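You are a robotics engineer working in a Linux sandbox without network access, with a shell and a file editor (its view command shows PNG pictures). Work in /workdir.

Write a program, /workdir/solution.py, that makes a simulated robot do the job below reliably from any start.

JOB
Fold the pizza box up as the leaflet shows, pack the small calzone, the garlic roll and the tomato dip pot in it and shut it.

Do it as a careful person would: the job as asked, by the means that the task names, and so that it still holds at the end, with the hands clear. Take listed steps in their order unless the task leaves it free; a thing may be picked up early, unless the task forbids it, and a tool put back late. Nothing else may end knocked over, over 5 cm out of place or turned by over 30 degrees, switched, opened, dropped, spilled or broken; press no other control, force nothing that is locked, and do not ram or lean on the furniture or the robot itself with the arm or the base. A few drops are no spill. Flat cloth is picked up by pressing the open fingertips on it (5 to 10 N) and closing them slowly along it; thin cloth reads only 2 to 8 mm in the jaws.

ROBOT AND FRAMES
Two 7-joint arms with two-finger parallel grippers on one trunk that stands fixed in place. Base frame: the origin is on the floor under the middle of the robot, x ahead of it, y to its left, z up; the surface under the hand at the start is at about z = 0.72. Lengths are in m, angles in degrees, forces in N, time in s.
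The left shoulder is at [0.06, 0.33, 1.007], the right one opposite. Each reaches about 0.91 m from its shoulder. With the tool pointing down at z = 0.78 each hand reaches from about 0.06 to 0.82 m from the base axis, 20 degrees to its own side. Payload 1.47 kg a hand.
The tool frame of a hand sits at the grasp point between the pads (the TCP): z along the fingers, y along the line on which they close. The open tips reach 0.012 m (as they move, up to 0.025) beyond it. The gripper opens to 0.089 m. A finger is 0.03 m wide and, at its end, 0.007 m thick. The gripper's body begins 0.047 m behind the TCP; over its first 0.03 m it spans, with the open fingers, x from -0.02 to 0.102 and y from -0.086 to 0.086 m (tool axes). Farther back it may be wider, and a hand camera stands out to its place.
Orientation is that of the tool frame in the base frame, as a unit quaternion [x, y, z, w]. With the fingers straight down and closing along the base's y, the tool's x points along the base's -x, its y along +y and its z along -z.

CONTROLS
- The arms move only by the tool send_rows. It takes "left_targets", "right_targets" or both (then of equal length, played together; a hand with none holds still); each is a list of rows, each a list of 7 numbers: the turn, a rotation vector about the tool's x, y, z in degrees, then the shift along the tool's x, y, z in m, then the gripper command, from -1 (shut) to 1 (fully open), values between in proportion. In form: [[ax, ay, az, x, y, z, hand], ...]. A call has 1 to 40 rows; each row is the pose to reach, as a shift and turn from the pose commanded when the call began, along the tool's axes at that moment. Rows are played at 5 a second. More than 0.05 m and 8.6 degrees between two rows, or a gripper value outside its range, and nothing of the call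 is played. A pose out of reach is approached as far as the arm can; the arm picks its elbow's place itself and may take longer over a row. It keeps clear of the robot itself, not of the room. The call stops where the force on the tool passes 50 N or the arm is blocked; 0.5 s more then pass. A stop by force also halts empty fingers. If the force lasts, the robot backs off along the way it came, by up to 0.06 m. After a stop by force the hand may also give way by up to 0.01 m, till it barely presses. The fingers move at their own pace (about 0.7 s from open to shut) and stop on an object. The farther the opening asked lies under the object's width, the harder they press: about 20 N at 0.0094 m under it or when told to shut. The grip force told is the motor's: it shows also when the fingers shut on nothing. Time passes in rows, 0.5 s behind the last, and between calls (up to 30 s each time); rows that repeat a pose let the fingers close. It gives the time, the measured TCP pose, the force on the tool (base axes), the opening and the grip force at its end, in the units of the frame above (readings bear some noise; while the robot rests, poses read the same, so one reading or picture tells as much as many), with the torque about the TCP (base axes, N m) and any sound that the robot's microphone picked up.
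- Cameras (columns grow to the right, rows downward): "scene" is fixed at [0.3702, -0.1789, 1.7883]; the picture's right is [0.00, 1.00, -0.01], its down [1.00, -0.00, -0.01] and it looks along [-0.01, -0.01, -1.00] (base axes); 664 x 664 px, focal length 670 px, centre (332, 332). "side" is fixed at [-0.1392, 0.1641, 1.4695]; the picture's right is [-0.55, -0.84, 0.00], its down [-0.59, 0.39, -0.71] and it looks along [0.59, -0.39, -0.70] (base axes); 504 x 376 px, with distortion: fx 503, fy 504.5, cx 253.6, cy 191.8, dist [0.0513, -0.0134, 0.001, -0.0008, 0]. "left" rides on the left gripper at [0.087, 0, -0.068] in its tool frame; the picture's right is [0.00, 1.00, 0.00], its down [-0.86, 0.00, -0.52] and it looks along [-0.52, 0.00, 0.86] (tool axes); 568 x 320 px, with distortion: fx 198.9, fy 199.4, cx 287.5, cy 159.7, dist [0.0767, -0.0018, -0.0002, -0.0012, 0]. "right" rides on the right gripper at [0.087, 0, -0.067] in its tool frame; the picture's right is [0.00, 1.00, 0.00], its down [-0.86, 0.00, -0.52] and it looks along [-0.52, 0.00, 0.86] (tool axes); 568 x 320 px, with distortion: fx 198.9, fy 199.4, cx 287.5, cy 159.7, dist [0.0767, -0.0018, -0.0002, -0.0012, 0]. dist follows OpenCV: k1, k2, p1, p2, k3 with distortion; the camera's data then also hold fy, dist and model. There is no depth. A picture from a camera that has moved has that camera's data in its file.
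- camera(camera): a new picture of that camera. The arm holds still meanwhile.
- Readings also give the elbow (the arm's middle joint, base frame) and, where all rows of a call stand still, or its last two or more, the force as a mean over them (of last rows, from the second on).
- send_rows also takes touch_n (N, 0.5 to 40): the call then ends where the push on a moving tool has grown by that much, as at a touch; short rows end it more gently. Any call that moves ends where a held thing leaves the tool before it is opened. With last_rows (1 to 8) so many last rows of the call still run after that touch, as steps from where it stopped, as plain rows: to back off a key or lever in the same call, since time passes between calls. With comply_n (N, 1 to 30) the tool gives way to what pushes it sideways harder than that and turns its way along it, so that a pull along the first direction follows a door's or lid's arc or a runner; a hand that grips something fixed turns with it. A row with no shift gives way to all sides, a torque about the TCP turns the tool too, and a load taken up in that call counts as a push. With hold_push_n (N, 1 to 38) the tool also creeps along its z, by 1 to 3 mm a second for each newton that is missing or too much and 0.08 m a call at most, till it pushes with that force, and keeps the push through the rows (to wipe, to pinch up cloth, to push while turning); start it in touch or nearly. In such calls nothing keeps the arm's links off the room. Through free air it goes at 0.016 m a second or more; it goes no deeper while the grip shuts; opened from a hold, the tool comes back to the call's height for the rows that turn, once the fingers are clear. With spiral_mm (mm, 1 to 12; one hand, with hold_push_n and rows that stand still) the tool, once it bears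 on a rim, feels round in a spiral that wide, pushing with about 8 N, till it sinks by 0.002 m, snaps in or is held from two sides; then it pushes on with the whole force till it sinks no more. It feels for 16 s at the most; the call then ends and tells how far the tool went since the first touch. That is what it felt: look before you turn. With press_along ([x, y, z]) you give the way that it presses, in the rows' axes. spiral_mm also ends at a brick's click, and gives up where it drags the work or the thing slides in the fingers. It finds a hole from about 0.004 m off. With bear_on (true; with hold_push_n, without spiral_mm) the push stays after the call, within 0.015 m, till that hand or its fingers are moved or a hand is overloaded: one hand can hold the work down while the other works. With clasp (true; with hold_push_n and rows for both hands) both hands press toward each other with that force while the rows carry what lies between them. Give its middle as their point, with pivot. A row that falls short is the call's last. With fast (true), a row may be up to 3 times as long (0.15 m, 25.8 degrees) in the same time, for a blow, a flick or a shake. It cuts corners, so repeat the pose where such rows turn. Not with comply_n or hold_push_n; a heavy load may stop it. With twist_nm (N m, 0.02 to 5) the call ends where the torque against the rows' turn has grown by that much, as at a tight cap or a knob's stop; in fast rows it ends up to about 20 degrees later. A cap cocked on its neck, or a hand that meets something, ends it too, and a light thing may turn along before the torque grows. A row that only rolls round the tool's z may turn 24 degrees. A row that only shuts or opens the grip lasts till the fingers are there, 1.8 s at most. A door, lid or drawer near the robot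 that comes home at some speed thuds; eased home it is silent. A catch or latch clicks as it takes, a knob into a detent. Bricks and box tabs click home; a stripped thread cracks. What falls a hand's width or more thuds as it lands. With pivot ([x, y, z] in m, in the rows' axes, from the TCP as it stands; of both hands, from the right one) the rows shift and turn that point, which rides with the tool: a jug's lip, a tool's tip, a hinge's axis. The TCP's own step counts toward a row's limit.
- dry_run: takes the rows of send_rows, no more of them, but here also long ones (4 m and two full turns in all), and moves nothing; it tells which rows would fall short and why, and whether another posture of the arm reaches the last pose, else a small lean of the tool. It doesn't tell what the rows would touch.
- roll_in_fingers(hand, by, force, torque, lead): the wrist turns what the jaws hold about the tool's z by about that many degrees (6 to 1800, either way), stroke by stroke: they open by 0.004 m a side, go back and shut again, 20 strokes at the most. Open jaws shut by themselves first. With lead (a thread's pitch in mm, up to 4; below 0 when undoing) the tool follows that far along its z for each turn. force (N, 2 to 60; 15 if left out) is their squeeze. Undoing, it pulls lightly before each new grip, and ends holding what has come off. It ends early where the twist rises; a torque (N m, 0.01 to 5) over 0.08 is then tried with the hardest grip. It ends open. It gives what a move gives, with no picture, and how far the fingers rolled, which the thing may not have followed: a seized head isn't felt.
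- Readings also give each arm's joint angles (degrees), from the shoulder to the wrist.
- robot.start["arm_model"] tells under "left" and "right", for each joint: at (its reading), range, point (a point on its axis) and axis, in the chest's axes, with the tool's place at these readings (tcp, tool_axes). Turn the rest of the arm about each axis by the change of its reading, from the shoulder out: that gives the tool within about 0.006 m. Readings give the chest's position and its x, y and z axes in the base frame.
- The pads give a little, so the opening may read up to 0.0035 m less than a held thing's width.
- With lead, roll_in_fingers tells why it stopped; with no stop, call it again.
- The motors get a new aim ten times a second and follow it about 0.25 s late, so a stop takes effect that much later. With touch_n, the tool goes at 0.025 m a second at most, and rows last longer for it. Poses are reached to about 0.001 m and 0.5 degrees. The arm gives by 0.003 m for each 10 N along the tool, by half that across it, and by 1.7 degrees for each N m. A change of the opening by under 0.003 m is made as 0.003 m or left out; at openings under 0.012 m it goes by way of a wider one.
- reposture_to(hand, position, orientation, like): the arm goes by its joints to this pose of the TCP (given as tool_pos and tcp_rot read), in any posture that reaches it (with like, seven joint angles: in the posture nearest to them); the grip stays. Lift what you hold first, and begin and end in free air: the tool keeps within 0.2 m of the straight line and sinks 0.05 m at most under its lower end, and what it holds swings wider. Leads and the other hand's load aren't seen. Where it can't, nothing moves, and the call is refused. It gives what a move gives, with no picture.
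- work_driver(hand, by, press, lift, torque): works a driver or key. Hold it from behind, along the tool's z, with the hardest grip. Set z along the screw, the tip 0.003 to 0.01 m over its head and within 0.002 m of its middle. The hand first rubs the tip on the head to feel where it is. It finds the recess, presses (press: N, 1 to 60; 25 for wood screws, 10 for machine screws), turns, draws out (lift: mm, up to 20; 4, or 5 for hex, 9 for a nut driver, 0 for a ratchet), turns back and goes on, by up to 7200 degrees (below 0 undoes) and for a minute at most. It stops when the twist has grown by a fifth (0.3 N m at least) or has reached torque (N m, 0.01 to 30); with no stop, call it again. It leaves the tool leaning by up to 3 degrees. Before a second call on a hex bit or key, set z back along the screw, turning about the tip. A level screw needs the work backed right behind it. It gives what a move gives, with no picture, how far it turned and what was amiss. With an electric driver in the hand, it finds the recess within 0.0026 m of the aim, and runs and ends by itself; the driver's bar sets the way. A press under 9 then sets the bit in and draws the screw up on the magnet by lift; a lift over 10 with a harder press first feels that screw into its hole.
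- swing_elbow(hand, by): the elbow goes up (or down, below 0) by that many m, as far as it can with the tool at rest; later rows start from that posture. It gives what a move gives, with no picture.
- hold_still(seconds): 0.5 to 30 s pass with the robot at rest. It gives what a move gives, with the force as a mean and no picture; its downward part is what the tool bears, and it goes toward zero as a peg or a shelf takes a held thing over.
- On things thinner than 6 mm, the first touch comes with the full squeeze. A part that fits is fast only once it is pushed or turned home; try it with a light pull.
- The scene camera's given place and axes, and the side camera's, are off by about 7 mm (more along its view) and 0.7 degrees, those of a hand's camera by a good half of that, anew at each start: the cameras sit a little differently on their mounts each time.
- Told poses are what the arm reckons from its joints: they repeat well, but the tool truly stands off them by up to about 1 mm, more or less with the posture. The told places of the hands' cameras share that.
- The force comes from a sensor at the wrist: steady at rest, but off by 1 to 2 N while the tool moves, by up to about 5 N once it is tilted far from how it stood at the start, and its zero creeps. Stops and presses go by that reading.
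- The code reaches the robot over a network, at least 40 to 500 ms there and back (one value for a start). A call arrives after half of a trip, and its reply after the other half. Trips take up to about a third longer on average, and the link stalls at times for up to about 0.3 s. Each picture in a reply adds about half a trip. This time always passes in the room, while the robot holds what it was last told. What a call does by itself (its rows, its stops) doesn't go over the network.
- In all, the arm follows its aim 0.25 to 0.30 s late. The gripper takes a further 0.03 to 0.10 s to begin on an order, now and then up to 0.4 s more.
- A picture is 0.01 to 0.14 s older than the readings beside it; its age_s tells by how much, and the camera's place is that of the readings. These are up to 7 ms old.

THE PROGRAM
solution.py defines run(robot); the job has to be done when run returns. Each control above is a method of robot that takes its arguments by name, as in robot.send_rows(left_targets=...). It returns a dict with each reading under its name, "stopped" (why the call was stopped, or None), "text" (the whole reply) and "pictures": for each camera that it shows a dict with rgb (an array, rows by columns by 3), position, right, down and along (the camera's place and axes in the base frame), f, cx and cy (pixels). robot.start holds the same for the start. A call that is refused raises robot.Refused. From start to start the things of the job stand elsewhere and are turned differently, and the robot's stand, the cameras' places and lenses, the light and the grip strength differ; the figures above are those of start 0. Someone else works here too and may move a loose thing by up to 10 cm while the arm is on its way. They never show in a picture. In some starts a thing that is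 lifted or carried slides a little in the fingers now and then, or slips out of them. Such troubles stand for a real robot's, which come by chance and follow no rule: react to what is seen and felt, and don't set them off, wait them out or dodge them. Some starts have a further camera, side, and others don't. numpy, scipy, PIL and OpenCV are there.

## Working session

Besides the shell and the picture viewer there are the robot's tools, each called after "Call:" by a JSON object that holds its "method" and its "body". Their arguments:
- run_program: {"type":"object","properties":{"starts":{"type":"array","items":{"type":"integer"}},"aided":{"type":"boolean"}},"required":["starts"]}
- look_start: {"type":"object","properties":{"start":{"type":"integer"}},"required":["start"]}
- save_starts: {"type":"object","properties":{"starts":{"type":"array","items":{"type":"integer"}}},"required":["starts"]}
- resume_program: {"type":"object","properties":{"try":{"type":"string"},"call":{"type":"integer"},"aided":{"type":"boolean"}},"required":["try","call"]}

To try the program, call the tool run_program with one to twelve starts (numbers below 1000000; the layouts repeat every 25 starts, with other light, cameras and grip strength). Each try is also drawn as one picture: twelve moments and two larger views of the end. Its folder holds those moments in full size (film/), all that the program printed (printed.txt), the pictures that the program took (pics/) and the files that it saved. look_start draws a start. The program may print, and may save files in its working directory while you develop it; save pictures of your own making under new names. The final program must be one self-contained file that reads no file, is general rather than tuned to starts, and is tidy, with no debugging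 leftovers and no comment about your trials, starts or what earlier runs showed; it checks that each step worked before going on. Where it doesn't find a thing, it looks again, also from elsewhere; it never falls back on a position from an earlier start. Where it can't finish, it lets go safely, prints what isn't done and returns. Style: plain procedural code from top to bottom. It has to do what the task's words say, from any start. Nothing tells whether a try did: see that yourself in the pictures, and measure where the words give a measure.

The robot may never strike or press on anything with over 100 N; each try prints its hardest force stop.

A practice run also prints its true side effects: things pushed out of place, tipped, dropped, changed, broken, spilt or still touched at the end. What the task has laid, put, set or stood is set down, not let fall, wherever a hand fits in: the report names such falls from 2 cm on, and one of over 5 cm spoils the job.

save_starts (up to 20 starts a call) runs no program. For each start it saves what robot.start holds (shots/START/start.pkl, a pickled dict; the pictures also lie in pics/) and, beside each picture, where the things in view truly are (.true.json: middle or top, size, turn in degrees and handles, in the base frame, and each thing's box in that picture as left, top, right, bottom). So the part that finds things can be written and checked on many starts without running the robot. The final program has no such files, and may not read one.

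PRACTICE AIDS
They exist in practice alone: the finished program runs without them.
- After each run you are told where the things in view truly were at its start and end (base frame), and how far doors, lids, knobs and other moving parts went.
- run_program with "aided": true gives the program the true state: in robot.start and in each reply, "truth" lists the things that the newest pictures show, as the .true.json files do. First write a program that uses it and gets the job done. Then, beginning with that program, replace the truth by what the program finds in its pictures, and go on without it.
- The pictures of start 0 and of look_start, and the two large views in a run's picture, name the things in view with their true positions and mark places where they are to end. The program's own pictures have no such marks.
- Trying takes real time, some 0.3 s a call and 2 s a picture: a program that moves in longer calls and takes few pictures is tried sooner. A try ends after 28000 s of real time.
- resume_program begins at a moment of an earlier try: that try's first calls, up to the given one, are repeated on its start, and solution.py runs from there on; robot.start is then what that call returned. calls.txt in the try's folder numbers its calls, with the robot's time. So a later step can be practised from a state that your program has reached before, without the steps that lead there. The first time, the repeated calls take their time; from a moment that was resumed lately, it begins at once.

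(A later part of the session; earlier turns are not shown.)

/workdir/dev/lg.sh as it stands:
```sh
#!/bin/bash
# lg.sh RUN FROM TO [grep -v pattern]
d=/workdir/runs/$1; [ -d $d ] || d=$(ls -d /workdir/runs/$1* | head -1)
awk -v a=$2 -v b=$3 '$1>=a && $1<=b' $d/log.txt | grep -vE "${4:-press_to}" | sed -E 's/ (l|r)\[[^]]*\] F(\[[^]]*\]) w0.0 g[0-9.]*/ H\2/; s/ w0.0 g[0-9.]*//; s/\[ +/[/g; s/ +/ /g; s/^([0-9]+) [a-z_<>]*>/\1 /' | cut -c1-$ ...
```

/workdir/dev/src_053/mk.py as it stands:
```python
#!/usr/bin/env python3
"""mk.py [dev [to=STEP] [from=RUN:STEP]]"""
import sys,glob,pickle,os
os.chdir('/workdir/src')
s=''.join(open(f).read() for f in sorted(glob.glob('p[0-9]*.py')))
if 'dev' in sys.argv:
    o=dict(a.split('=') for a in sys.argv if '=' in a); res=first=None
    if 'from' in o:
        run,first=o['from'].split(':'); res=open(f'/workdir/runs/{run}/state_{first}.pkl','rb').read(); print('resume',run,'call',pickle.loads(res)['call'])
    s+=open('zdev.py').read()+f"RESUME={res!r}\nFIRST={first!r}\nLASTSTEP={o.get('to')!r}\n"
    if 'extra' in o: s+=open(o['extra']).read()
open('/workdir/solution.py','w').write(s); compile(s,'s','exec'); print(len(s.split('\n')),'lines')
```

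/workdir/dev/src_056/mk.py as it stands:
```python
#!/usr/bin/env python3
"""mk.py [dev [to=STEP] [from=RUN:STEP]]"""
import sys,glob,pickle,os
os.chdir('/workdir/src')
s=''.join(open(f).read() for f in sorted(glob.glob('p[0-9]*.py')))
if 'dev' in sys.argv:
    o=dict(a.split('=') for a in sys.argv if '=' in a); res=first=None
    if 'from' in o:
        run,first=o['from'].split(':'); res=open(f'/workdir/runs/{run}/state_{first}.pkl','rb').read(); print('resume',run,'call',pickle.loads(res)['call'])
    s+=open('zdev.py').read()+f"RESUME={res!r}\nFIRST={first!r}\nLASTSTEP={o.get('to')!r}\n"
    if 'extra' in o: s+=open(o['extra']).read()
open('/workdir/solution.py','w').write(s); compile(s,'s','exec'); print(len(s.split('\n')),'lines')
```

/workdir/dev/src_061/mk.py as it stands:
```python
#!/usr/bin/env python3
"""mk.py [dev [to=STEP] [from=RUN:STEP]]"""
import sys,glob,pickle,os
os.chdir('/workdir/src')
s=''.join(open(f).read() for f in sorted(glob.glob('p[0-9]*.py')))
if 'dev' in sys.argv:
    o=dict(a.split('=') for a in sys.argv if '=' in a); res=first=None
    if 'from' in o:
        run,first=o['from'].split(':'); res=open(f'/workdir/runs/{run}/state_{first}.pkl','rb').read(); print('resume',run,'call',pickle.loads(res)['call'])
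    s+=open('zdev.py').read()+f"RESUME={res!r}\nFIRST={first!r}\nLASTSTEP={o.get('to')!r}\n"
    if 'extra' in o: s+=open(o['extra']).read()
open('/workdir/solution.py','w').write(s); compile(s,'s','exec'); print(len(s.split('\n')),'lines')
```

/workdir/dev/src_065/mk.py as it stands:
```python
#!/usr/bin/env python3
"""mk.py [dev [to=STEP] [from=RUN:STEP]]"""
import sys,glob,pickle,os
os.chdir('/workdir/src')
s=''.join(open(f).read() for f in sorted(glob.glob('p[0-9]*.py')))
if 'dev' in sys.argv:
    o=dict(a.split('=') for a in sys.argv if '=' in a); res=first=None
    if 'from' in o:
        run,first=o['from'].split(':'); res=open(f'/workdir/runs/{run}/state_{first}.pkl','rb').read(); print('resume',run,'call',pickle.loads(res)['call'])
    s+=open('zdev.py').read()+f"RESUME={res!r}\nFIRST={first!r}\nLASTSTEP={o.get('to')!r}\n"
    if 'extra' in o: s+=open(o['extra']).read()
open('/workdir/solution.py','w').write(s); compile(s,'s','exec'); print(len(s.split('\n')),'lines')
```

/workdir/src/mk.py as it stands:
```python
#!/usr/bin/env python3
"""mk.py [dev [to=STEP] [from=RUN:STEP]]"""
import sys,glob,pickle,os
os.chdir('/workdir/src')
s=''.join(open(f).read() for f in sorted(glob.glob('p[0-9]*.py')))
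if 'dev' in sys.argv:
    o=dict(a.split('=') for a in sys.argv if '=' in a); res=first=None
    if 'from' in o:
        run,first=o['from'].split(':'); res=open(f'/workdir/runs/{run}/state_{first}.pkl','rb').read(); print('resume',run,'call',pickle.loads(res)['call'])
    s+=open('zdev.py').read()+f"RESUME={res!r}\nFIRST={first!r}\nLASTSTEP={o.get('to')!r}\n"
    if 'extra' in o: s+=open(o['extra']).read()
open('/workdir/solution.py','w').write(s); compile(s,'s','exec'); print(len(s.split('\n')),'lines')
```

Call:
{"method": "run_program", "body": {"starts": [1387,1501,1609,1713,1814,1915,2016,2117], "aided": true}}

```text
start 1387: the program ran to its end; ended at 1356 s after 743 calls; force stops 0; side effects: none; picture: runs/072_start1387/film.png
truly, at the start (base frame, m): pizza box middle [0.559, -0.191, 0.721], turned 161.0 degrees; small calzone middle [0.702, 0.12, 0.748], turned -82.0 degrees; pizza box inside top [0.558, -0.193, 0.723], turned 161.0 degrees; garlic roll middle [0.583, 0.104, 0.748], turned 98.0 degrees; tomato dip pot middle [0.502, 0.093, 0.748], turned -82.0 degrees; pizza box right side middle [0.44, -0.151, 0.721], turned to 0.0 degrees (shut 90.0, open 0.0); pizza box right back ear middle [0.398, -0.274, 0.721], turned to 0.0 degrees (shut 90.0, open 0.0); pizza box right front ear middle [0.483, -0.025, 0.721], turned to -0.0 degrees (shut 90.0, open 0.0); pizza box back wall middle [0.516, -0.315, 0.721], turned to -0.0 degrees (shut 90.0, open 0.0); serving board middle [0.618, 0.109, 0.726], turned -82.0 degrees; pizza box right lid wing middle [0.365, -0.399, 0.721], turned to 0.0 degrees (shut 90.0, open 0.0); pizza box inner wall middle [0.619, -0.016, 0.721], turned to 0.0 degrees (shut 90.0, open 0.0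); pizza box front wall middle [0.601, -0.068, 0.721], turned to -0.0 degrees (shut 90.0, open 0.0); pizza box wall top middle [0.61, -0.042, 0.721], turned to 0.0 degrees (shut 90.0, open 0.0); folded red t-shirt middle [0.529, 0.392, 0.751], turned -89.0 degrees; pizza box lid middle [0.476, -0.434, 0.721], turned to 0.0 degrees (shut 90.0, open 0.0)
truly, at the end (base frame, m): pizza box middle [0.454, -0.087, 0.721], turned 180.0 degrees; small calzone middle [0.451, -0.132, 0.739], turned -90.0 degrees; pizza box inside top [0.454, -0.088, 0.723], turned 180.0 degrees; garlic roll middle [0.493, -0.049, 0.739], turned 53.0 degrees; tomato dip pot middle [0.416, -0.046, 0.739], turned 22.0 degrees; pizza box wall top middle [0.455, 0.017, 0.77], turned to 87.1 degrees (shut 90.0, open 0.0); pizza box front wall middle [0.455, 0.02, 0.746], turned to 89.4 degrees (shut 90.0, open 0.0); pizza box left front ear middle [0.527, 0.016, 0.746], turned to 89.6 degrees (shut 90.0, open 0.0); pizza box lid flap middle [0.455, 0.008, 0.749], turned to 86.8 degrees (shut 90.0, open 0.0); pizza box inner wall middle [0.455, 0.013, 0.746], turned to 92.0 degrees (shut 90.0, open 0.0); serving board middle [0.618, 0.109, 0.726], turned -82.0 degrees; pizza box right front ear middle [0.382, 0.017, 0.746], turned to 89.6 degrees (shut 90.0, open 0.0); pizza box lid middle [0.454, -0.094, 0.769], turned to 92.8 degrees (shut 90.0, open 0.0); pizza box left lid wing middle [0.55, -0.091, 0.75], turned to 95.0 degrees (shut 90.0, open 0.0); pizza box left side middle [0.556, -0.087, 0.746], turned to 89.9 degrees (shut 90.0, open 0.0); pizza box right lid wing middle [0.36, -0.09, 0.75], turned to 98.8 degrees (shut 90.0, open 0.0)
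truly, parts that move: pizza box right side turns from 90 (shut) to 0 (open) degrees: 0 at the start, 0 to 158.8 on the way, 89.9 at the end; pizza box right back ear turns from 90 (shut) to 0 (open) degrees: 0 at the start, -72.2 to 150.5 on the way, 89.4 at the end; pizza box right front ear turns from 90 (shut) to 0 (open) degrees: -0 at the start, -72.2 to 151.8 on the way, 89.6 at the end; pizza box back wall turns from 90 (shut) to 0 (open) degrees: -0 at the start, -0.1 to 90.5 on the way, 87.4 at the end; pizza box right lid wing turns from 90 (shut) to 0 (open) degrees: 0 at the start, -0.1 to 166.1 on the way, 98.8 at the end; pizza box inner wall turns from 90 (shut) to 0 (open) degrees: 0 at the start, 0 to 109 on the way, 92 at the end; pizza box front wall turns from 90 (shut) to 0 (open) degrees: -0 at the start, -0 to 90.6 on the way, 89.4 at the end; pizza box wall top turns from 90 (shut) to 0 (open) degrees: 0 at the start, 0 to 98.2 on the way, 87.1 at the end
743 The box is folded, packed and shut.

start 1501: the program ran to its end; ended at 1260 s after 867 calls; force stops 0; side effects: none; picture: runs/072_start1501/film.png
truly, at the start (base frame, m): pizza box middle [0.381, -0.164, 0.721], turned -145.0 degrees; small calzone middle [0.366, 0.174, 0.748], turned 90.0 degrees; pizza box inside top [0.382, -0.165, 0.723], turned -145.0 degrees; garlic roll middle [0.486, 0.175, 0.748], turned -90.0 degrees; tomato dip pot middle [0.568, 0.175, 0.748], turned 90.0 degrees; pizza box left back ear middle [0.558, -0.2, 0.721], turned to 0.0 degrees (shut 90.0, open 0.0); pizza box back wall middle [0.455, -0.271, 0.721], turned to -0.0 degrees (shut 90.0, open 0.0); pizza box left side middle [0.484, -0.092, 0.721], turned to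 0.0 degrees (shut 90.0, open 0.0); pizza box left lid wing middle [0.624, -0.311, 0.721], turned to 0.0 degrees (shut 90.0, open 0.0); box leaflet middle [0.772, -0.172, 0.853], turned -86.0 degrees; pizza box lid middle [0.526, -0.375, 0.721], turned to 0.0 degrees (shut 90.0, open 0.0); pizza box right back ear middle [0.351, -0.342, 0.721], turned to 0.0 degrees (shut 90.0, open 0.0); pizza box right side middle [0.277, -0.235, 0.721], turned to 0.0 degrees (shut 90.0, open 0.0); serving board middle [0.451, 0.175, 0.726], turned 90.0 degrees; pizza box left front ear middle [0.409, 0.017, 0.721], turned to -0.0 degrees (shut 90.0, open 0.0); pizza box right lid wing middle [0.433, -0.443, 0.721], turned to 0.0 degrees (shut 90.0, open 0.0)
truly, at the end (base frame, m): pizza box middle [0.438, -0.037, 0.721], turned 180.0 degrees; small calzone middle [0.435, -0.082, 0.739], turned 90.0 degrees; pizza box inside top [0.438, -0.039, 0.723], turned 180.0 degrees; garlic roll middle [0.398, 0.001, 0.739], turned -44.0 degrees; tomato dip pot middle [0.477, 0.0, 0.739], turned 45.0 degrees; pizza box wall top middle [0.438, 0.066, 0.77], turned to 86.9 degrees (shut 90.0, open 0.0); serving board middle [0.451, 0.175, 0.726], turned 90.0 degrees; pizza box front wall middle [0.438, 0.07, 0.746], turned to 89.4 degrees (shut 90.0, open 0.0); pizza box left front ear middle [0.51, 0.066, 0.746], turned to 89.6 degrees (shut 90.0, open 0.0); pizza box lid flap middle [0.438, 0.058, 0.75], turned to 87.1 degrees (shut 90.0, open 0.0); pizza box inner wall middle [0.438, 0.062, 0.746], turned to 92.2 degrees (shut 90.0, open 0.0); pizza box right front ear middle [0.365, 0.066, 0.746], turned to 89.6 degrees (shut 90.0, open 0.0); pizza box lid middle [0.438, -0.044, 0.77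], turned to 92.5 degrees (shut 90.0, open 0.0); pizza box left lid wing middle [0.533, -0.041, 0.751], turned to 96.0 degrees (shut 90.0, open 0.0); pizza box left side middle [0.539, -0.037, 0.746], turned to 89.9 degrees (shut 90.0, open 0.0); pizza box right lid wing middle [0.343, -0.041, 0.751], turned to 97.1 degrees (shut 90.0, open 0.0)
truly, parts that move: pizza box left back ear turns from 90 (shut) to 0 (open) degrees: 0 at the start, -68.4 to 150.8 on the way, 89.4 at the end; pizza box back wall turns from 90 (shut) to 0 (open) degrees: -0 at the start, -0.1 to 90.5 on the way, 87.4 at the end; pizza box left side turns from 90 (shut) to 0 (open) degrees: 0 at the start, 0 to 157.7 on the way, 89.9 at the end; pizza box left lid wing turns from 90 (shut) to 0 (open) degrees: 0 at the start, 0 to 161.8 on the way, 96 at the end; pizza box lid turns from 90 (shut) to 0 (open) degrees: 0 at the start, -1.6 to 92.5 on the way, 92.5 at the end; pizza box right back ear turns from 90 (shut) to 0 (open) degrees: 0 at the start, -73.2 to 148.5 on the way, 89.4 at the end; pizza box right side turns from 90 (shut) to 0 (open) degrees: 0 at the start, 0 to 159.2 on the way, 89.9 at the end; pizza box left front ear turns from 90 (shut) to 0 (open) degrees: -0 at the start, -68.5 to 150.4 on the way, 89.6 at the end
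867 The box is folded, packed and shut.

start 1609: the program ran to its end; ended at 1591 s after 828 calls; force stops 0; side effects: none; picture: runs/072_start1609/film.png
truly, at the start (base frame, m): pizza box middle [0.331, -0.115, 0.721], turned -178.0 degrees; small calzone middle [0.464, 0.232, 0.748], turned -77.0 degrees; pizza box inside top [0.331, -0.117, 0.723], turned -178.0 degrees; garlic roll middle [0.347, 0.206, 0.748], turned 103.0 degrees; tomato dip pot middle [0.267, 0.187, 0.748], turned -77.0 degrees; pizza box left side middle [0.457, -0.11, 0.721], turned to 0.0 degrees (shut 90.0, open 0.0); pizza box left front ear middle [0.452, 0.022, 0.721], turned to -0.0 degrees (shut 90.0, open 0.0); pizza box left back ear middle [0.461, -0.24, 0.721], turned to 0.0 degrees (shut 90.0, open 0.0); pizza box front wall middle [0.326, 0.016, 0.721], turned to -0.0 degrees (shut 90.0, open 0.0); pizza box back wall middle [0.336, -0.246, 0.721], turned to -0.0 degrees (shut 90.0, open 0.0); pizza box wall top middle [0.325, 0.043, 0.721], turned to 0.0 degrees (shut 90.0, open 0.0); box leaflet middle [0.728, -0.175, 0.853], turned -106.0 degrees; serving board middle [0.381, 0.214, 0.726], turned -77.0 degrees; pizza box inner wall middle [0.324, 0.07, 0.721], turned to 0.0 degrees (shut 90.0, open 0.0); pizza box right side middle [0.205, -0.12, 0.721], turned to 0.0 degrees (shut 90.0, open 0.0); pizza box left lid wing middle [0.456, -0.37, 0.721], turned to 0.0 degrees (shut 90.0, open 0.0)
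truly, at the end (base frame, m): pizza box middle [0.437, 0.012, 0.721], turned -179.0 degrees; small calzone middle [0.435, -0.035, 0.739], turned -90.0 degrees; pizza box inside top [0.437, 0.01, 0.723], turned -179.0 degrees; garlic roll middle [0.476, 0.05, 0.739], turned 55.0 degrees; tomato dip pot middle [0.398, 0.048, 0.739], turned -32.0 degrees; pizza box wall top middle [0.436, 0.115, 0.77], turned to 86.5 degrees (shut 90.0, open 0.0); pizza box front wall middle [0.436, 0.118, 0.746], turned to 89.4 degrees (shut 90.0, open 0.0); pizza box left front ear middle [0.508, 0.116, 0.746], turned to 89.6 degrees (shut 90.0, open 0.0); pizza box inner wall middle [0.436, 0.111, 0.746], turned to 92.6 degrees (shut 90.0, open 0.0); pizza box lid flap middle [0.436, 0.107, 0.748], turned to 86.6 degrees (shut 90.0, open 0.0); serving board middle [0.381, 0.214, 0.726], turned -77.0 degrees; pizza box right front ear middle [0.364, 0.114, 0.746], turned to 89.6 degrees (shut 90.0, open 0.0); pizza box lid middle [0.437, 0.004, 0.769], turned to 93.0 degrees (shut 90.0, open 0.0); pizza box left lid wing middle [0.532, 0.008, 0.75], turned to 97.0 degrees (shut 90.0, open 0.0); pizza box left side middle [0.538, 0.012, 0.746], turned to 89.9 degrees (shut 90.0, open 0.0); pizza box right lid wing middle [0.343, 0.007, 0.75], turned to 98.3 degrees (shut 90.0, open 0.0)
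truly, parts that move: pizza box left side turns from 90 (shut) to 0 (open) degrees: 0 at the start, 0 to 158.1 on the way, 89.9 at the end; pizza box left front ear turns from 90 (shut) to 0 (open) degrees: -0 at the start, -69.8 to 149.1 on the way, 89.6 at the end; pizza box left back ear turns from 90 (shut) to 0 (open) degrees: 0 at the start, -69.8 to 150.1 on the way, 89.4 at the end; pizza box front wall turns from 90 (shut) to 0 (open) degrees: -0 at the start, -0 to 90.6 on the way, 89.4 at the end; pizza box back wall turns from 90 (shut) to 0 (open) degrees: -0 at the start, -0.1 to 90.5 on the way, 87.4 at the end; pizza box wall top turns from 90 (shut) to 0 (open) degrees: 0 at the start, 0 to 98 on the way, 86.5 at the end; pizza box inner wall turns from 90 (shut) to 0 (open) degrees: 0 at the start, 0 to 109 on the way, 92.6 at the end; pizza box right side turns from 90 (shut) to 0 (open) degrees: 0 at the start, 0 to 157.7 on the way, 89.9 at the end
828 The box is folded, packed and shut.

start 1713: the program ran to its end; ended at 1296 s after 750 calls; force stops 0; side effects: none; picture: runs/072_start1713/film.png
truly, at the start (base frame, m): pizza box middle [0.508, -0.178, 0.721], turned -169.0 degrees; small calzone middle [0.432, 0.173, 0.748], turned 62.0 degrees; pizza box inside top [0.508, -0.18, 0.723], turned -169.0 degrees; garlic roll middle [0.538, 0.116, 0.748], turned -118.0 degrees; tomato dip pot middle [0.61, 0.078, 0.748], turned 62.0 degrees; serving board middle [0.507, 0.133, 0.726], turned 62.0 degrees; pizza box right side middle [0.385, -0.202, 0.721], turned to 0.0 degrees (shut 90.0, open 0.0); folded red t-shirt middle [0.479, 0.392, 0.751], turned -89.0 degrees; pizza box right back ear middle [0.409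, -0.33, 0.721], turned to 0.0 degrees (shut 90.0, open 0.0); pizza box right front ear middle [0.36, -0.072, 0.721], turned to -0.0 degrees (shut 90.0, open 0.0); pizza box left front ear middle [0.606, -0.024, 0.721], turned to -0.0 degrees (shut 90.0, open 0.0); pizza box back wall middle [0.533, -0.306, 0.721], turned to -0.0 degrees (shut 90.0, open 0.0); pizza box front wall middle [0.483, -0.05, 0.721], turned to -0.0 degrees (shut 90.0, open 0.0); pizza box inner wall middle [0.473, 0.004, 0.721], turned to 0.0 degrees (shut 90.0, open 0.0); folded red t-shirt middle [0.488, 0.397, 0.73], turned -91.0 degrees; pizza box wall top middle [0.478, -0.023, 0.721], turned to 0.0 degrees (shut 90.0, open 0.0)
truly, at the end (base frame, m): pizza box middle [0.438, -0.095, 0.721], turned -180.0 degrees; small calzone middle [0.437, -0.138, 0.739], turned 89.0 degrees; pizza box inside top [0.438, -0.097, 0.723], turned -180.0 degrees; garlic roll middle [0.401, -0.055, 0.739], turned -73.0 degrees; tomato dip pot middle [0.478, -0.056, 0.739], turned 18.0 degrees; pizza box wall top middle [0.438, 0.008, 0.77], turned to 87.4 degrees (shut 90.0, open 0.0); serving board middle [0.507, 0.133, 0.726], turned 62.0 degrees; pizza box front wall middle [0.438, 0.012, 0.746], turned to 89.4 degrees (shut 90.0, open 0.0); pizza box left front ear middle [0.51, 0.009, 0.746], turned to 89.6 degrees (shut 90.0, open 0.0); pizza box lid flap middle [0.438, 0.0, 0.749], turned to 86.8 degrees (shut 90.0, open 0.0); pizza box inner wall middle [0.438, 0.004, 0.746], turned to 91.8 degrees (shut 90.0, open 0.0); pizza box right front ear middle [0.365, 0.008, 0.746], turned to 89.6 degrees (shut 90.0, open 0.0); pizza box lid middle [0.438, -0.102, 0.769], turned to 92.8 degrees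 (shut 90.0, open 0.0); pizza box left lid wing middle [0.533, -0.099, 0.75], turned to 96.0 degrees (shut 90.0, open 0.0); pizza box left side middle [0.54, -0.095, 0.746], turned to 89.9 degrees (shut 90.0, open 0.0); pizza box right lid wing middle [0.344, -0.1, 0.75], turned to 98.7 degrees (shut 90.0, open 0.0)
truly, parts that move: pizza box right side turns from 90 (shut) to 0 (open) degrees: 0 at the start, 0 to 159.7 on the way, 89.9 at the end; pizza box right back ear turns from 90 (shut) to 0 (open) degrees: 0 at the start, -75.1 to 150.1 on the way, 89.4 at the end; pizza box right front ear turns from 90 (shut) to 0 (open) degrees: -0 at the start, -75.1 to 147.7 on the way, 89.6 at the end; pizza box left front ear turns from 90 (shut) to 0 (open) degrees: -0 at the start, -68.8 to 151.8 on the way, 89.6 at the end; pizza box back wall turns from 90 (shut) to 0 (open) degrees: -0 at the start, -0.1 to 90.5 on the way, 87.4 at the end; pizza box front wall turns from 90 (shut) to 0 (open) degrees: -0 at the start, -0 to 90.6 on the way, 89.4 at the end; pizza box inner wall turns from 90 (shut) to 0 (open) degrees: 0 at the start, 0 to 109.1 on the way, 91.8 at the end; pizza box wall top turns from 90 (shut) to 0 (open) degrees: 0 at the start, 0 to 98 on the way, 87.4 at the end
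750 The box is folded, packed and shut.

start 1814: the program ran to its end; ended at 1377 s after 704 calls; force stops 0; side effects: none; picture: runs/072_start1814/film.png
truly, at the start (base frame, m): pizza box middle [0.354, -0.168, 0.721], turned 171.0 degrees; small calzone middle [0.495, 0.208, 0.748], turned -77.0 degrees; pizza box inside top [0.354, -0.17, 0.723], turned 171.0 degrees; garlic roll middle [0.377, 0.182, 0.748], turned 103.0 degrees; tomato dip pot middle [0.297, 0.164, 0.748], turned -77.0 degrees; pizza box left side middle [0.478, -0.187, 0.721], turned to 0.0 degrees (shut 90.0, open 0.0); pizza box left front ear middle [0.498, -0.056, 0.721], turned to -0.0 degrees (shut 90.0, open 0.0); pizza box left back ear middle [0.458, -0.316, 0.721], turned to 0.0 degrees (shut 90.0, open 0.0); pizza box front wall middle [0.374, -0.039, 0.721], turned to -0.0 degrees (shut 90.0, open 0.0); pizza box back wall middle [0.334, -0.297, 0.721], turned to -0.0 degrees (shut 90.0, open 0.0); pizza box wall top middle [0.378, -0.012, 0.721], turned to 0.0 degrees (shut 90.0, open 0.0); serving board middle [0.412, 0.19, 0.726], turned -77.0 degrees; pizza box inner wall middle [0.382, 0.015, 0.721], turned to 0.0 degrees (shut 90.0, open 0.0); pizza box right side middle [0.23, -0.149, 0.721], turned to 0.0 degrees (shut 90.0, open 0.0); box leaflet middle [0.785, -0.254, 0.853], turned -88.0 degrees; folded red t-shirt middle [0.38, 0.442, 0.751], turned -89.0 degrees
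truly, at the end (base frame, m): pizza box middle [0.439, -0.031, 0.721], turned -180.0 degrees; small calzone middle [0.436, -0.075, 0.739], turned -90.0 degrees; pizza box inside top [0.439, -0.032, 0.723], turned -180.0 degrees; garlic roll middle [0.476, 0.011, 0.739], turned 57.0 degrees; tomato dip pot middle [0.398, 0.005, 0.739], turned -35.0 degrees; pizza box wall top middle [0.438, 0.073, 0.77], turned to 87.8 degrees (shut 90.0, open 0.0); serving board middle [0.412, 0.19, 0.726], turned -77.0 degrees; pizza box front wall middle [0.438, 0.076, 0.746], turned to 89.4 degrees (shut 90.0, open 0.0); pizza box left front ear middle [0.511, 0.073, 0.746], turned to 89.6 degrees (shut 90.0, open 0.0); pizza box lid flap middle [0.438, 0.065, 0.75], turned to 87.0 degrees (shut 90.0, open 0.0); pizza box inner wall middle [0.438, 0.069, 0.746], turned to 91.3 degrees (shut 90.0, open 0.0); pizza box right front ear middle [0.366, 0.073, 0.746], turned to 89.6 degrees (shut 90.0, open 0.0); pizza box lid middle [0.439, -0.038, 0.77], turned to 92.6 degrees (shut 90.0, open 0.0); pizza box left lid wing middle [0.534, -0.034, 0.751], turned to 95.6 degrees (shut 90.0, open 0.0); pizza box left side middle [0.54, -0.03, 0.746], turned to 89.9 degrees (shut 90.0, open 0.0); pizza box right lid wing middle [0.344, -0.035, 0.751], turned to 96.4 degrees (shut 90.0, open 0.0)
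truly, parts that move: pizza box left side turns from 90 (shut) to 0 (open) degrees: 0 at the start, 0 to 158 on the way, 89.9 at the end; pizza box left front ear turns from 90 (shut) to 0 (open) degrees: -0 at the start, -69.5 to 150.6 on the way, 89.6 at the end; pizza box left back ear turns from 90 (shut) to 0 (open) degrees: 0 at the start, -69.4 to 150.3 on the way, 89.4 at the end; pizza box front wall turns from 90 (shut) to 0 (open) degrees: -0 at the start, -0 to 90.6 on the way, 89.4 at the end; pizza box back wall turns from 90 (shut) to 0 (open) degrees: -0 at the start, -0.1 to 90.5 on the way, 87.4 at the end; pizza box wall top turns from 90 (shut) to 0 (open) degrees: 0 at the start, 0 to 98.1 on the way, 87.8 at the end; pizza box inner wall turns from 90 (shut) to 0 (open) degrees: 0 at the start, 0 to 109.1 on the way, 91.3 at the end; pizza box right side turns from 90 (shut) to 0 (open) degrees: 0 at the start, 0 to 159.1 on the way, 89.9 at the end
704 The box is folded, packed and shut.

start 1915: the program ran to its end; ended at 1297 s after 842 calls; force stops 0; side effects: none; picture: runs/072_start1915/film.png
truly, at the start (base frame, m): pizza box middle [0.403, -0.017, 0.721], turned -152.0 degrees; small calzone middle [0.475, 0.246, 0.748], turned 95.0 degrees; pizza box inside top [0.404, -0.019, 0.723], turned -152.0 degrees; garlic roll middle [0.594, 0.256, 0.748], turned -85.0 degrees; tomato dip pot middle [0.676, 0.263, 0.748], turned 95.0 degrees; pizza box back wall middle [0.465, -0.132, 0.721], turned to -0.0 degrees (shut 90.0, open 0.0); pizza box left back ear middle [0.576, -0.072, 0.721], turned to 0.0 degrees (shut 90.0, open 0.0); pizza box right back ear middle [0.355, -0.191, 0.721], turned to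 0.0 degrees (shut 90.0, open 0.0); pizza box left side middle [0.514, 0.042, 0.721], turned to 0.0 degrees (shut 90.0, open 0.0); pizza box right side middle [0.293, -0.077, 0.721], turned to 0.0 degrees (shut 90.0, open 0.0); pizza box lid middle [0.525, -0.243, 0.721], turned to 0.0 degrees (shut 90.0, open 0.0); pizza box left lid wing middle [0.629, -0.191, 0.721], turned to 0.0 degrees (shut 90.0, open 0.0); pizza box right lid wing middle [0.424, -0.301, 0.721], turned to 0.0 degrees (shut 90.0, open 0.0); pizza box left front ear middle [0.451, 0.159, 0.721], turned to -0.0 degrees (shut 90.0, open 0.0); pizza box front wall middle [0.342, 0.098, 0.721], turned to -0.0 degrees (shut 90.0, open 0.0); pizza box inner wall middle [0.316, 0.146, 0.721], turned to 0.0 degrees (shut 90.0, open 0.0)
truly, at the end (base frame, m): pizza box middle [0.437, 0.061, 0.721], turned 180.0 degrees; small calzone middle [0.438, 0.016, 0.739], turned 87.0 degrees; pizza box inside top [0.437, 0.059, 0.723], turned 180.0 degrees; garlic roll middle [0.4, 0.1, 0.739], turned -40.0 degrees; tomato dip pot middle [0.478, 0.096, 0.739], turned 50.0 degrees; pizza box wall top middle [0.437, 0.164, 0.77], turned to 87.4 degrees (shut 90.0, open 0.0); pizza box front wall middle [0.437, 0.167, 0.746], turned to 89.4 degrees (shut 90.0, open 0.0); pizza box left front ear middle [0.51, 0.164, 0.746], turned to 89.6 degrees (shut 90.0, open 0.0); pizza box inner wall middle [0.437, 0.16, 0.746], turned to 91.7 degrees (shut 90.0, open 0.0); serving board middle [0.564, 0.253, 0.726], turned 95.0 degrees; pizza box lid flap middle [0.437, 0.156, 0.746], turned to 86.1 degrees (shut 90.0, open 0.0); pizza box right front ear middle [0.365, 0.164, 0.746], turned to 89.6 degrees (shut 90.0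, open 0.0); pizza box lid middle [0.437, 0.054, 0.768], turned to 93.6 degrees (shut 90.0, open 0.0); pizza box left lid wing middle [0.532, 0.056, 0.749], turned to 95.7 degrees (shut 90.0, open 0.0); pizza box left side middle [0.539, 0.06, 0.746], turned to 89.9 degrees (shut 90.0, open 0.0); pizza box right lid wing middle [0.343, 0.057, 0.749], turned to 98.8 degrees (shut 90.0, open 0.0)
truly, parts that move: pizza box back wall turns from 90 (shut) to 0 (open) degrees: -0 at the start, -0.1 to 90.5 on the way, 87.5 at the end; pizza box left back ear turns from 90 (shut) to 0 (open) degrees: 0 at the start, -69.5 to 151.4 on the way, 89.4 at the end; pizza box right back ear turns from 90 (shut) to 0 (open) degrees: 0 at the start, -71.2 to 147.1 on the way, 89.4 at the end; pizza box left side turns from 90 (shut) to 0 (open) degrees: 0 at the start, 0 to 158 on the way, 89.9 at the end; pizza box right side turns from 90 (shut) to 0 (open) degrees: 0 at the start, 0 to 158.5 on the way, 89.9 at the end; pizza box lid turns from 90 (shut) to 0 (open) degrees: 0 at the start, -0.6 to 93.6 on the way, 93.6 at the end; pizza box left lid wing turns from 90 (shut) to 0 (open) degrees: 0 at the start, 0 to 161.3 on the way, 95.7 at the end; pizza box right lid wing turns from 90 (shut) to 0 (open) degrees: 0 at the start, 0 to 166.1 on the way, 98.8 at the end
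842 The box is folded, packed and shut.

start 2016: the program ran to its end; ended at 1348 s after 772 calls; force stops 1, the hardest at 50 N; side effects: none; picture: runs/072_start2016/film.png
truly, at the start (base frame, m): pizza box middle [0.372, -0.083, 0.721], turned -175.0 degrees; small calzone middle [0.394, 0.198, 0.748], turned 76.0 degrees; pizza box inside top [0.372, -0.085, 0.723], turned -175.0 degrees; garlic roll middle [0.511, 0.168, 0.748], turned -104.0 degrees; tomato dip pot middle [0.59, 0.148, 0.748], turned 76.0 degrees; pizza box left back ear middle [0.509, -0.201, 0.721], turned to 0.0 degrees (shut 90.0, open 0.0); pizza box left lid wing middle [0.511, -0.331, 0.721], turned to 0.0 degrees (shut 90.0, open 0.0); pizza box left side middle [0.497, -0.072, 0.721], turned to 0.0 degrees (shut 90.0, open 0.0); box leaflet middle [0.88, -0.1, 0.853], turned -80.0 degrees; pizza box back wall middle [0.384, -0.213, 0.721], turned to -0.0 degrees (shut 90.0, open 0.0); serving board middle [0.477, 0.177, 0.726], turned 76.0 degrees; pizza box lid middle [0.395, -0.338, 0.721], turned to 0.0 degrees (shut 90.0, open 0.0); folded red t-shirt middle [0.429, 0.442, 0.751], turned -89.0 degrees; pizza box inner wall middle [0.355, 0.101, 0.721], turned to 0.0 degrees (shut 90.0, open 0.0); pizza box wall top middle [0.358, 0.075, 0.721], turned to 0.0 degrees (shut 90.0, open 0.0); folded red t-shirt middle [0.438, 0.447, 0.73], turned -91.0 degrees
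truly, at the end (base frame, m): pizza box middle [0.438, -0.038, 0.721], turned 180.0 degrees; small calzone middle [0.434, -0.082, 0.739], turned 87.0 degrees; pizza box inside top [0.438, -0.039, 0.723], turned 180.0 degrees; garlic roll middle [0.4, -0.001, 0.739], turned -59.0 degrees; tomato dip pot middle [0.478, 0.001, 0.739], turned 31.0 degrees; pizza box wall top middle [0.438, 0.066, 0.77], turned to 87.8 degrees (shut 90.0, open 0.0); serving board middle [0.477, 0.177, 0.726], turned 76.0 degrees; pizza box front wall middle [0.438, 0.069, 0.746], turned to 89.4 degrees (shut 90.0, open 0.0); pizza box left front ear middle [0.511, 0.065, 0.746], turned to 89.6 degrees (shut 90.0, open 0.0); pizza box inner wall middle [0.438, 0.062, 0.746], turned to 91.3 degrees (shut 90.0, open 0.0); pizza box lid flap middle [0.438, 0.057, 0.746], turned to 86.1 degrees (shut 90.0, open 0.0); pizza box right front ear middle [0.366, 0.066, 0.745], turned to 89.6 degrees (shut 90.0, open 0.0); pizza box lid middle [0.438, -0.045, 0.768], turned to 93.6 degrees (shut 90.0, open 0.0); pizza box left lid wing middle [0.533, -0.042, 0.749], turned to 95.9 degrees (shut 90.0, open 0.0); pizza box left side middle [0.539, -0.038, 0.746], turned to 89.9 degrees (shut 90.0, open 0.0); pizza box right lid wing middle [0.344, -0.042, 0.749], turned to 98.0 degrees (shut 90.0, open 0.0)
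truly, parts that move: pizza box left back ear turns from 90 (shut) to 0 (open) degrees: 0 at the start, -70.3 to 149.3 on the way, 89.4 at the end; pizza box left lid wing turns from 90 (shut) to 0 (open) degrees: 0 at the start, 0 to 161.5 on the way, 95.9 at the end; pizza box left side turns from 90 (shut) to 0 (open) degrees: 0 at the start, 0 to 158.2 on the way, 89.9 at the end; pizza box back wall turns from 90 (shut) to 0 (open) degrees: -0 at the start, -0.1 to 90.5 on the way, 87.5 at the end; pizza box lid turns from 90 (shut) to 0 (open) degrees: 0 at the start, -0.6 to 93.6 on the way, 93.6 at the end; pizza box inner wall turns from 90 (shut) to 0 (open) degrees: 0 at the start, 0 to 109.3 on the way, 91.3 at the end; pizza box wall top turns from 90 (shut) to 0 (open) degrees: 0 at the start, 0 to 98.2 on the way, 87.8 at the end; pizza box left front ear turns from 90 (shut) to 0 (open) degrees: -0 at the start, -70.3 to 150.8 on the way, 89.6 at the end
35 Starting the step again: a move was cut short: stopped in row 2 (right hand): the force on the tool passed its limit at 50 N (the readings are from after the stop); the commanded pose is now the measured one
772 The box is folded, packed and shut.

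start 2117: the program ran to its end; ended at 1259 s after 811 calls; force stops 1, the hardest at 50 N; side effects: none; picture: runs/072_start2117/film.png
truly, at the start (base frame, m): pizza box middle [0.382, -0.148, 0.721], turned -171.0 degrees; small calzone middle [0.54, 0.126, 0.748], turned -108.0 degrees; pizza box inside top [0.382, -0.15, 0.723], turned -171.0 degrees; garlic roll middle [0.426, 0.164, 0.748], turned 72.0 degrees; tomato dip pot middle [0.349, 0.19, 0.748], turned -108.0 degrees; serving board middle [0.46, 0.153, 0.726], turned -108.0 degrees; pizza box left back ear middle [0.525, -0.258, 0.721], turned to 0.0 degrees (shut 90.0, open 0.0); pizza box back wall middle [0.401, -0.277, 0.721], turned to -0.0 degrees (shut 90.0, open 0.0); pizza box left side middle [0.506, -0.129, 0.721], turned to 0.0 degrees (shut 90.0, open 0.0); pizza box left lid wing middle [0.535, -0.387, 0.721], turned to 0.0 degrees (shut 90.0, open 0.0); pizza box lid middle [0.42, -0.401, 0.721], turned to 0.0 degrees (shut 90.0, open 0.0); pizza box right back ear middle [0.277, -0.295, 0.721], turned to 0.0 degrees (shut 90.0, open 0.0); box leaflet middle [0.742, -0.179, 0.853], turned -97.0 degrees; pizza box right side middle [0.257, -0.167, 0.721], turned to 0.0 degrees (shut 90.0, open 0.0); pizza box left front ear middle [0.486, 0.002, 0.721], turned to -0.0 degrees (shut 90.0, open 0.0); folded red t-shirt middle [0.379, 0.442, 0.751], turned -89.0 degrees
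truly, at the end (base frame, m): pizza box middle [0.436, -0.065, 0.721], turned 180.0 degrees; small calzone middle [0.433, -0.11, 0.739], turned -91.0 degrees; pizza box inside top [0.436, -0.066, 0.723], turned 180.0 degrees; garlic roll middle [0.477, -0.029, 0.739], turned 26.0 degrees; tomato dip pot middle [0.398, -0.028, 0.739], turned -64.0 degrees; pizza box wall top middle [0.437, 0.039, 0.77], turned to 87.3 degrees (shut 90.0, open 0.0); serving board middle [0.46, 0.153, 0.726], turned -108.0 degrees; pizza box left front ear middle [0.509, 0.038, 0.746], turned to 89.6 degrees (shut 90.0, open 0.0); pizza box front wall middle [0.437, 0.042, 0.746], turned to 89.4 degrees (shut 90.0, open 0.0); pizza box lid flap middle [0.437, 0.031, 0.749], turned to 86.9 degrees (shut 90.0, open 0.0); pizza box inner wall middle [0.437, 0.035, 0.746], turned to 91.8 degrees (shut 90.0, open 0.0); pizza box right front ear middle [0.365, 0.039, 0.746], turned to 89.6 degrees (shut 90.0, open 0.0); pizza box lid middle [0.436, -0.072, 0.769], turned to 92.7 degrees (shut 90.0, open 0.0); pizza box left lid wing middle [0.532, -0.069, 0.75], turned to 94.4 degrees (shut 90.0, open 0.0); pizza box left side middle [0.538, -0.065, 0.746], turned to 89.9 degrees (shut 90.0, open 0.0); pizza box right lid wing middle [0.342, -0.068, 0.75], turned to 96.8 degrees (shut 90.0, open 0.0)
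truly, parts that move: pizza box left back ear turns from 90 (shut) to 0 (open) degrees: 0 at the start, -69.5 to 151.1 on the way, 89.4 at the end; pizza box back wall turns from 90 (shut) to 0 (open) degrees: -0 at the start, -0.1 to 90.5 on the way, 87.4 at the end; pizza box left side turns from 90 (shut) to 0 (open) degrees: 0 at the start, 0 to 158 on the way, 89.9 at the end; pizza box left lid wing turns from 90 (shut) to 0 (open) degrees: 0 at the start, 0 to 159.1 on the way, 94.4 at the end; pizza box lid turns from 90 (shut) to 0 (open) degrees: 0 at the start, -1.5 to 92.7 on the way, 92.7 at the end; pizza box right back ear turns from 90 (shut) to 0 (open) degrees: 0 at the start, -69.9 to 153.5 on the way, 89.4 at the end; pizza box right side turns from 90 (shut) to 0 (open) degrees: 0 at the start, 0 to 158.1 on the way, 89.9 at the end; pizza box left front ear turns from 90 (shut) to 0 (open) degrees: -0 at the start, -69.5 to 150 on the way, 89.6 at the end
271 Starting the step again: a move was cut short: stopped in row 3 (right hand): the force on the tool passed its limit at 50 N (the readings are from after the stop); the commanded pose is now the measured one
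811 The box is folded, packed and shut.
```

```bash
cd /workdir; W=130 dev/lg.sh 072_start2016 24 35 "xxx" | grep -v PRINT; echo; W=130 dev/lg.sh 072_start2117 262 271 "xxx"| grep -v PRINT; echo; W=130 dev/lg.sh 065_start19 258 268 "xxx"| grep -v PRINT; grep -h "limit at" runs/0[56]*/log.txt | grep -v PRINT | wc -l; for f in runs/05[89]*/log.txt runs/06*/log.txt runs/07*/log.txt; do grep -B1 "! stopped.*limit at" $f | grep -v "limit at" | grep -v '^--' | awk -v f=$(basename $(dirname $f)) '{print f,$1,$2}'; done
```

```text
24 press_to l*[0. 129.9 3.2] F[-2.6 1.8 11.2] 
25 press_to l*[-0.1 129.8 3.3] F[-1.1 0.9 10.5] 
26 press_to l*[-0.1 129.8 3.2] F[-1.9 2. 13. ] 
27 press_to l*[-0.1 129.8 3.2] F[-1.8 1.9 13. ] 
28 press_to l*[-0. 129.9 3.2] F[-1. -0. 11.6] 
29 press_to H[-0.8 -0.3 11.7] r*[17. -220. 3.5] F[-3. 0.2 8.3] 
30 press_to H[-1. -0.2 11.5] r*[17. -220. 3.5] F[-4.2 0.2 11.3] 
31 press_to H[-0.9 -0.3 11.5] r*[17.1 -219.9 3.5] F[-1.8 1.2 10.1] 
32 press_to H[-1. -0.5 11.4] r*[17.2 -220. 3.5] F[-1. 0.6 11.8] 
33 slide_blank l*[3.9 121.7 3.2] F[-2.6 5.7 14. ] r*[17.4 -229.6 3.4] F[-0.2 4.5 11.8] w0.0 g22.0 
34 slide_blank l*[3.5 122.7 3.5] F[-2.3 5.3 14. ] r*[17.4 -229.4 3.3] F[-0.7 5.7 12.3] w0.0 g22.0 
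35 slide_blank l*[-0.8 133.4 3.8] F[-0.7 0. 1.1] r*[16.5 -219.4 3.7] F[-0.3 -1. 1.8] w0.0 g22.3 
35 ! stopped in row 2 (right hand): the force on the tool passed its limit at 50 N (the readings are from after the stop); the com

262 press_to H[-0.9 1.2 11. ] r*[29.5 -219.6 2.4] F[-3.1 0.9 10.4] 
263 press_to H[-0.9 1.2 11.1] r*[29.5 -219.7 2.4] F[-2. 0. 9.5] 
264 press_to H[-1.1 1.2 11. ] r*[29.5 -219.7 2.4] F[-2. 0. 9.8] 
265 press_to H[-1.1 1.3 11.1] r*[29.6 -219.7 2.5] F[0.4 0.7 8.5] 
266 press_to H[-0.9 1.1 10.9] r*[29.6 -219.7 2.4] F[-0.3 0.9 10.9] 
267 slide_blank l*[8.2 129.4 3.1] F[-6.9 2.5 14.8] r*[36.2 -220.3 2.5] F[-4.9 -0.6 13.6] w0.0 g14.0 
268 slide_blank l*[7.5 129. 2.8] F[-6.2 0.9 12.1] r*[35.9 -219.9 2.3] F[-5.2 -1.2 13.4] w0.0 g14.4 
269 slide_blank l*[8.2 129. 3. ] F[-6.5 1.6 14.2] r*[36.3 -219.8 2.6] F[-4.2 -2. 11.4] w0.0 g14.1 
270 slide_blank l*[8.7 129.1 3. ] F[-6.2 1.2 11.8] r*[36.7 -219.5 2.2] F[-4.5 -0.6 12.2] w0.0 g14.0 
271 slide_blank l*[7.7 129.3 3.3] F[0.1 0.6 1.8] r*[37. -219. 2.6] F[-0.2 -0.1 3.2] w0.0 g13.7 
271 ! stopped in row 3 (right hand): the force on the tool passed its limit at 50 N (the readings are from after the stop); the co

258 press_to l*[0.3 130.8 3.2] F[-0.9 1.2 11.9] 
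259 press_to H[-0.6 0.9 11.6] r*[12.4 -220.1 2.2] F[-3.2 0.2 8.2] 
260 press_to H[-0.5 0.8 11.5] r*[12.3 -220.1 2.2] F[-4.3 0.5 11.1] 
261 press_to H[-0.7 0.9 11.5] r*[12.3 -220.1 2.2] F[-2.8 -0.4 10.3] 
262 press_to H[-0.5 0.7 11.5] r*[12.3 -220.1 2.1] F[-2.9 1.7 12.5] 
263 press_to H[-0.7 0.8 11.5] r*[12.4 -220.1 2.1] F[-1.3 1. 11.7] 
264 press_to H[-0.4 0.8 11.3] r*[12.4 -220.1 2.1] F[-3.1 -0.8 14.2] 
265 press_to H[-0.6 0.8 11.5] r*[12.3 -220.1 2.1] F[-0.7 0.4 13.2] 
266 slide_blank l*[6.2 130.5 3.1] F[-6. 1.2 13.6] r*[18.3 -220.1 2.2] F[-6.7 -1.5 16.9] w0.0 g22.0 
267 slide_blank l*[5.6 130.2 3.3] F[-5.9 0.1 13. ] r*[18.8 -219.9 2.4] F[-6.5 -1.2 15.2] w0.0 g22.1 
268 slide_blank l*[3.5 130.5 3.5] F[-0.2 0. -0.1] r*[15.9 -219.1 2.4] F[-0.2 0. 1.9] w0.0 g21.7 
268 ! stopped in row 3 (right hand): the force on the tool passed its limit at 50 N (the readings are from after the stop); the co
7
058_start10 860 shut_lid>bring_lid_over
058_start10 880 shut_lid>bring_lid_over
058_start2 587 raise_lid>lift_lid
065_start19 268 bring_box>slide_blank
065_start23 71 fold_flap>sweep_flap
072_start2016 35 bring_box>slide_blank
072_start2117 271 bring_box>slide_blank
```

```bash
cd /workdir; ls; ls src; cd src; ./mk.py; cd ..; wc -l solution.py; awk 'length>120' solution.py | wc -l; grep -n "truth\|open(\|pickle\|imwrite" solution.py
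```

```text
dev
pics
runs
shots
solution.py
src
start0
mk.py
p1_core.py
p2_model.py
p3_vis.py
p4_look.py
p5_fold.py
p6_food.py
p7_shut.py
p8_run.py
x
zdev.py
1495 lines
1494 solution.py
0
```

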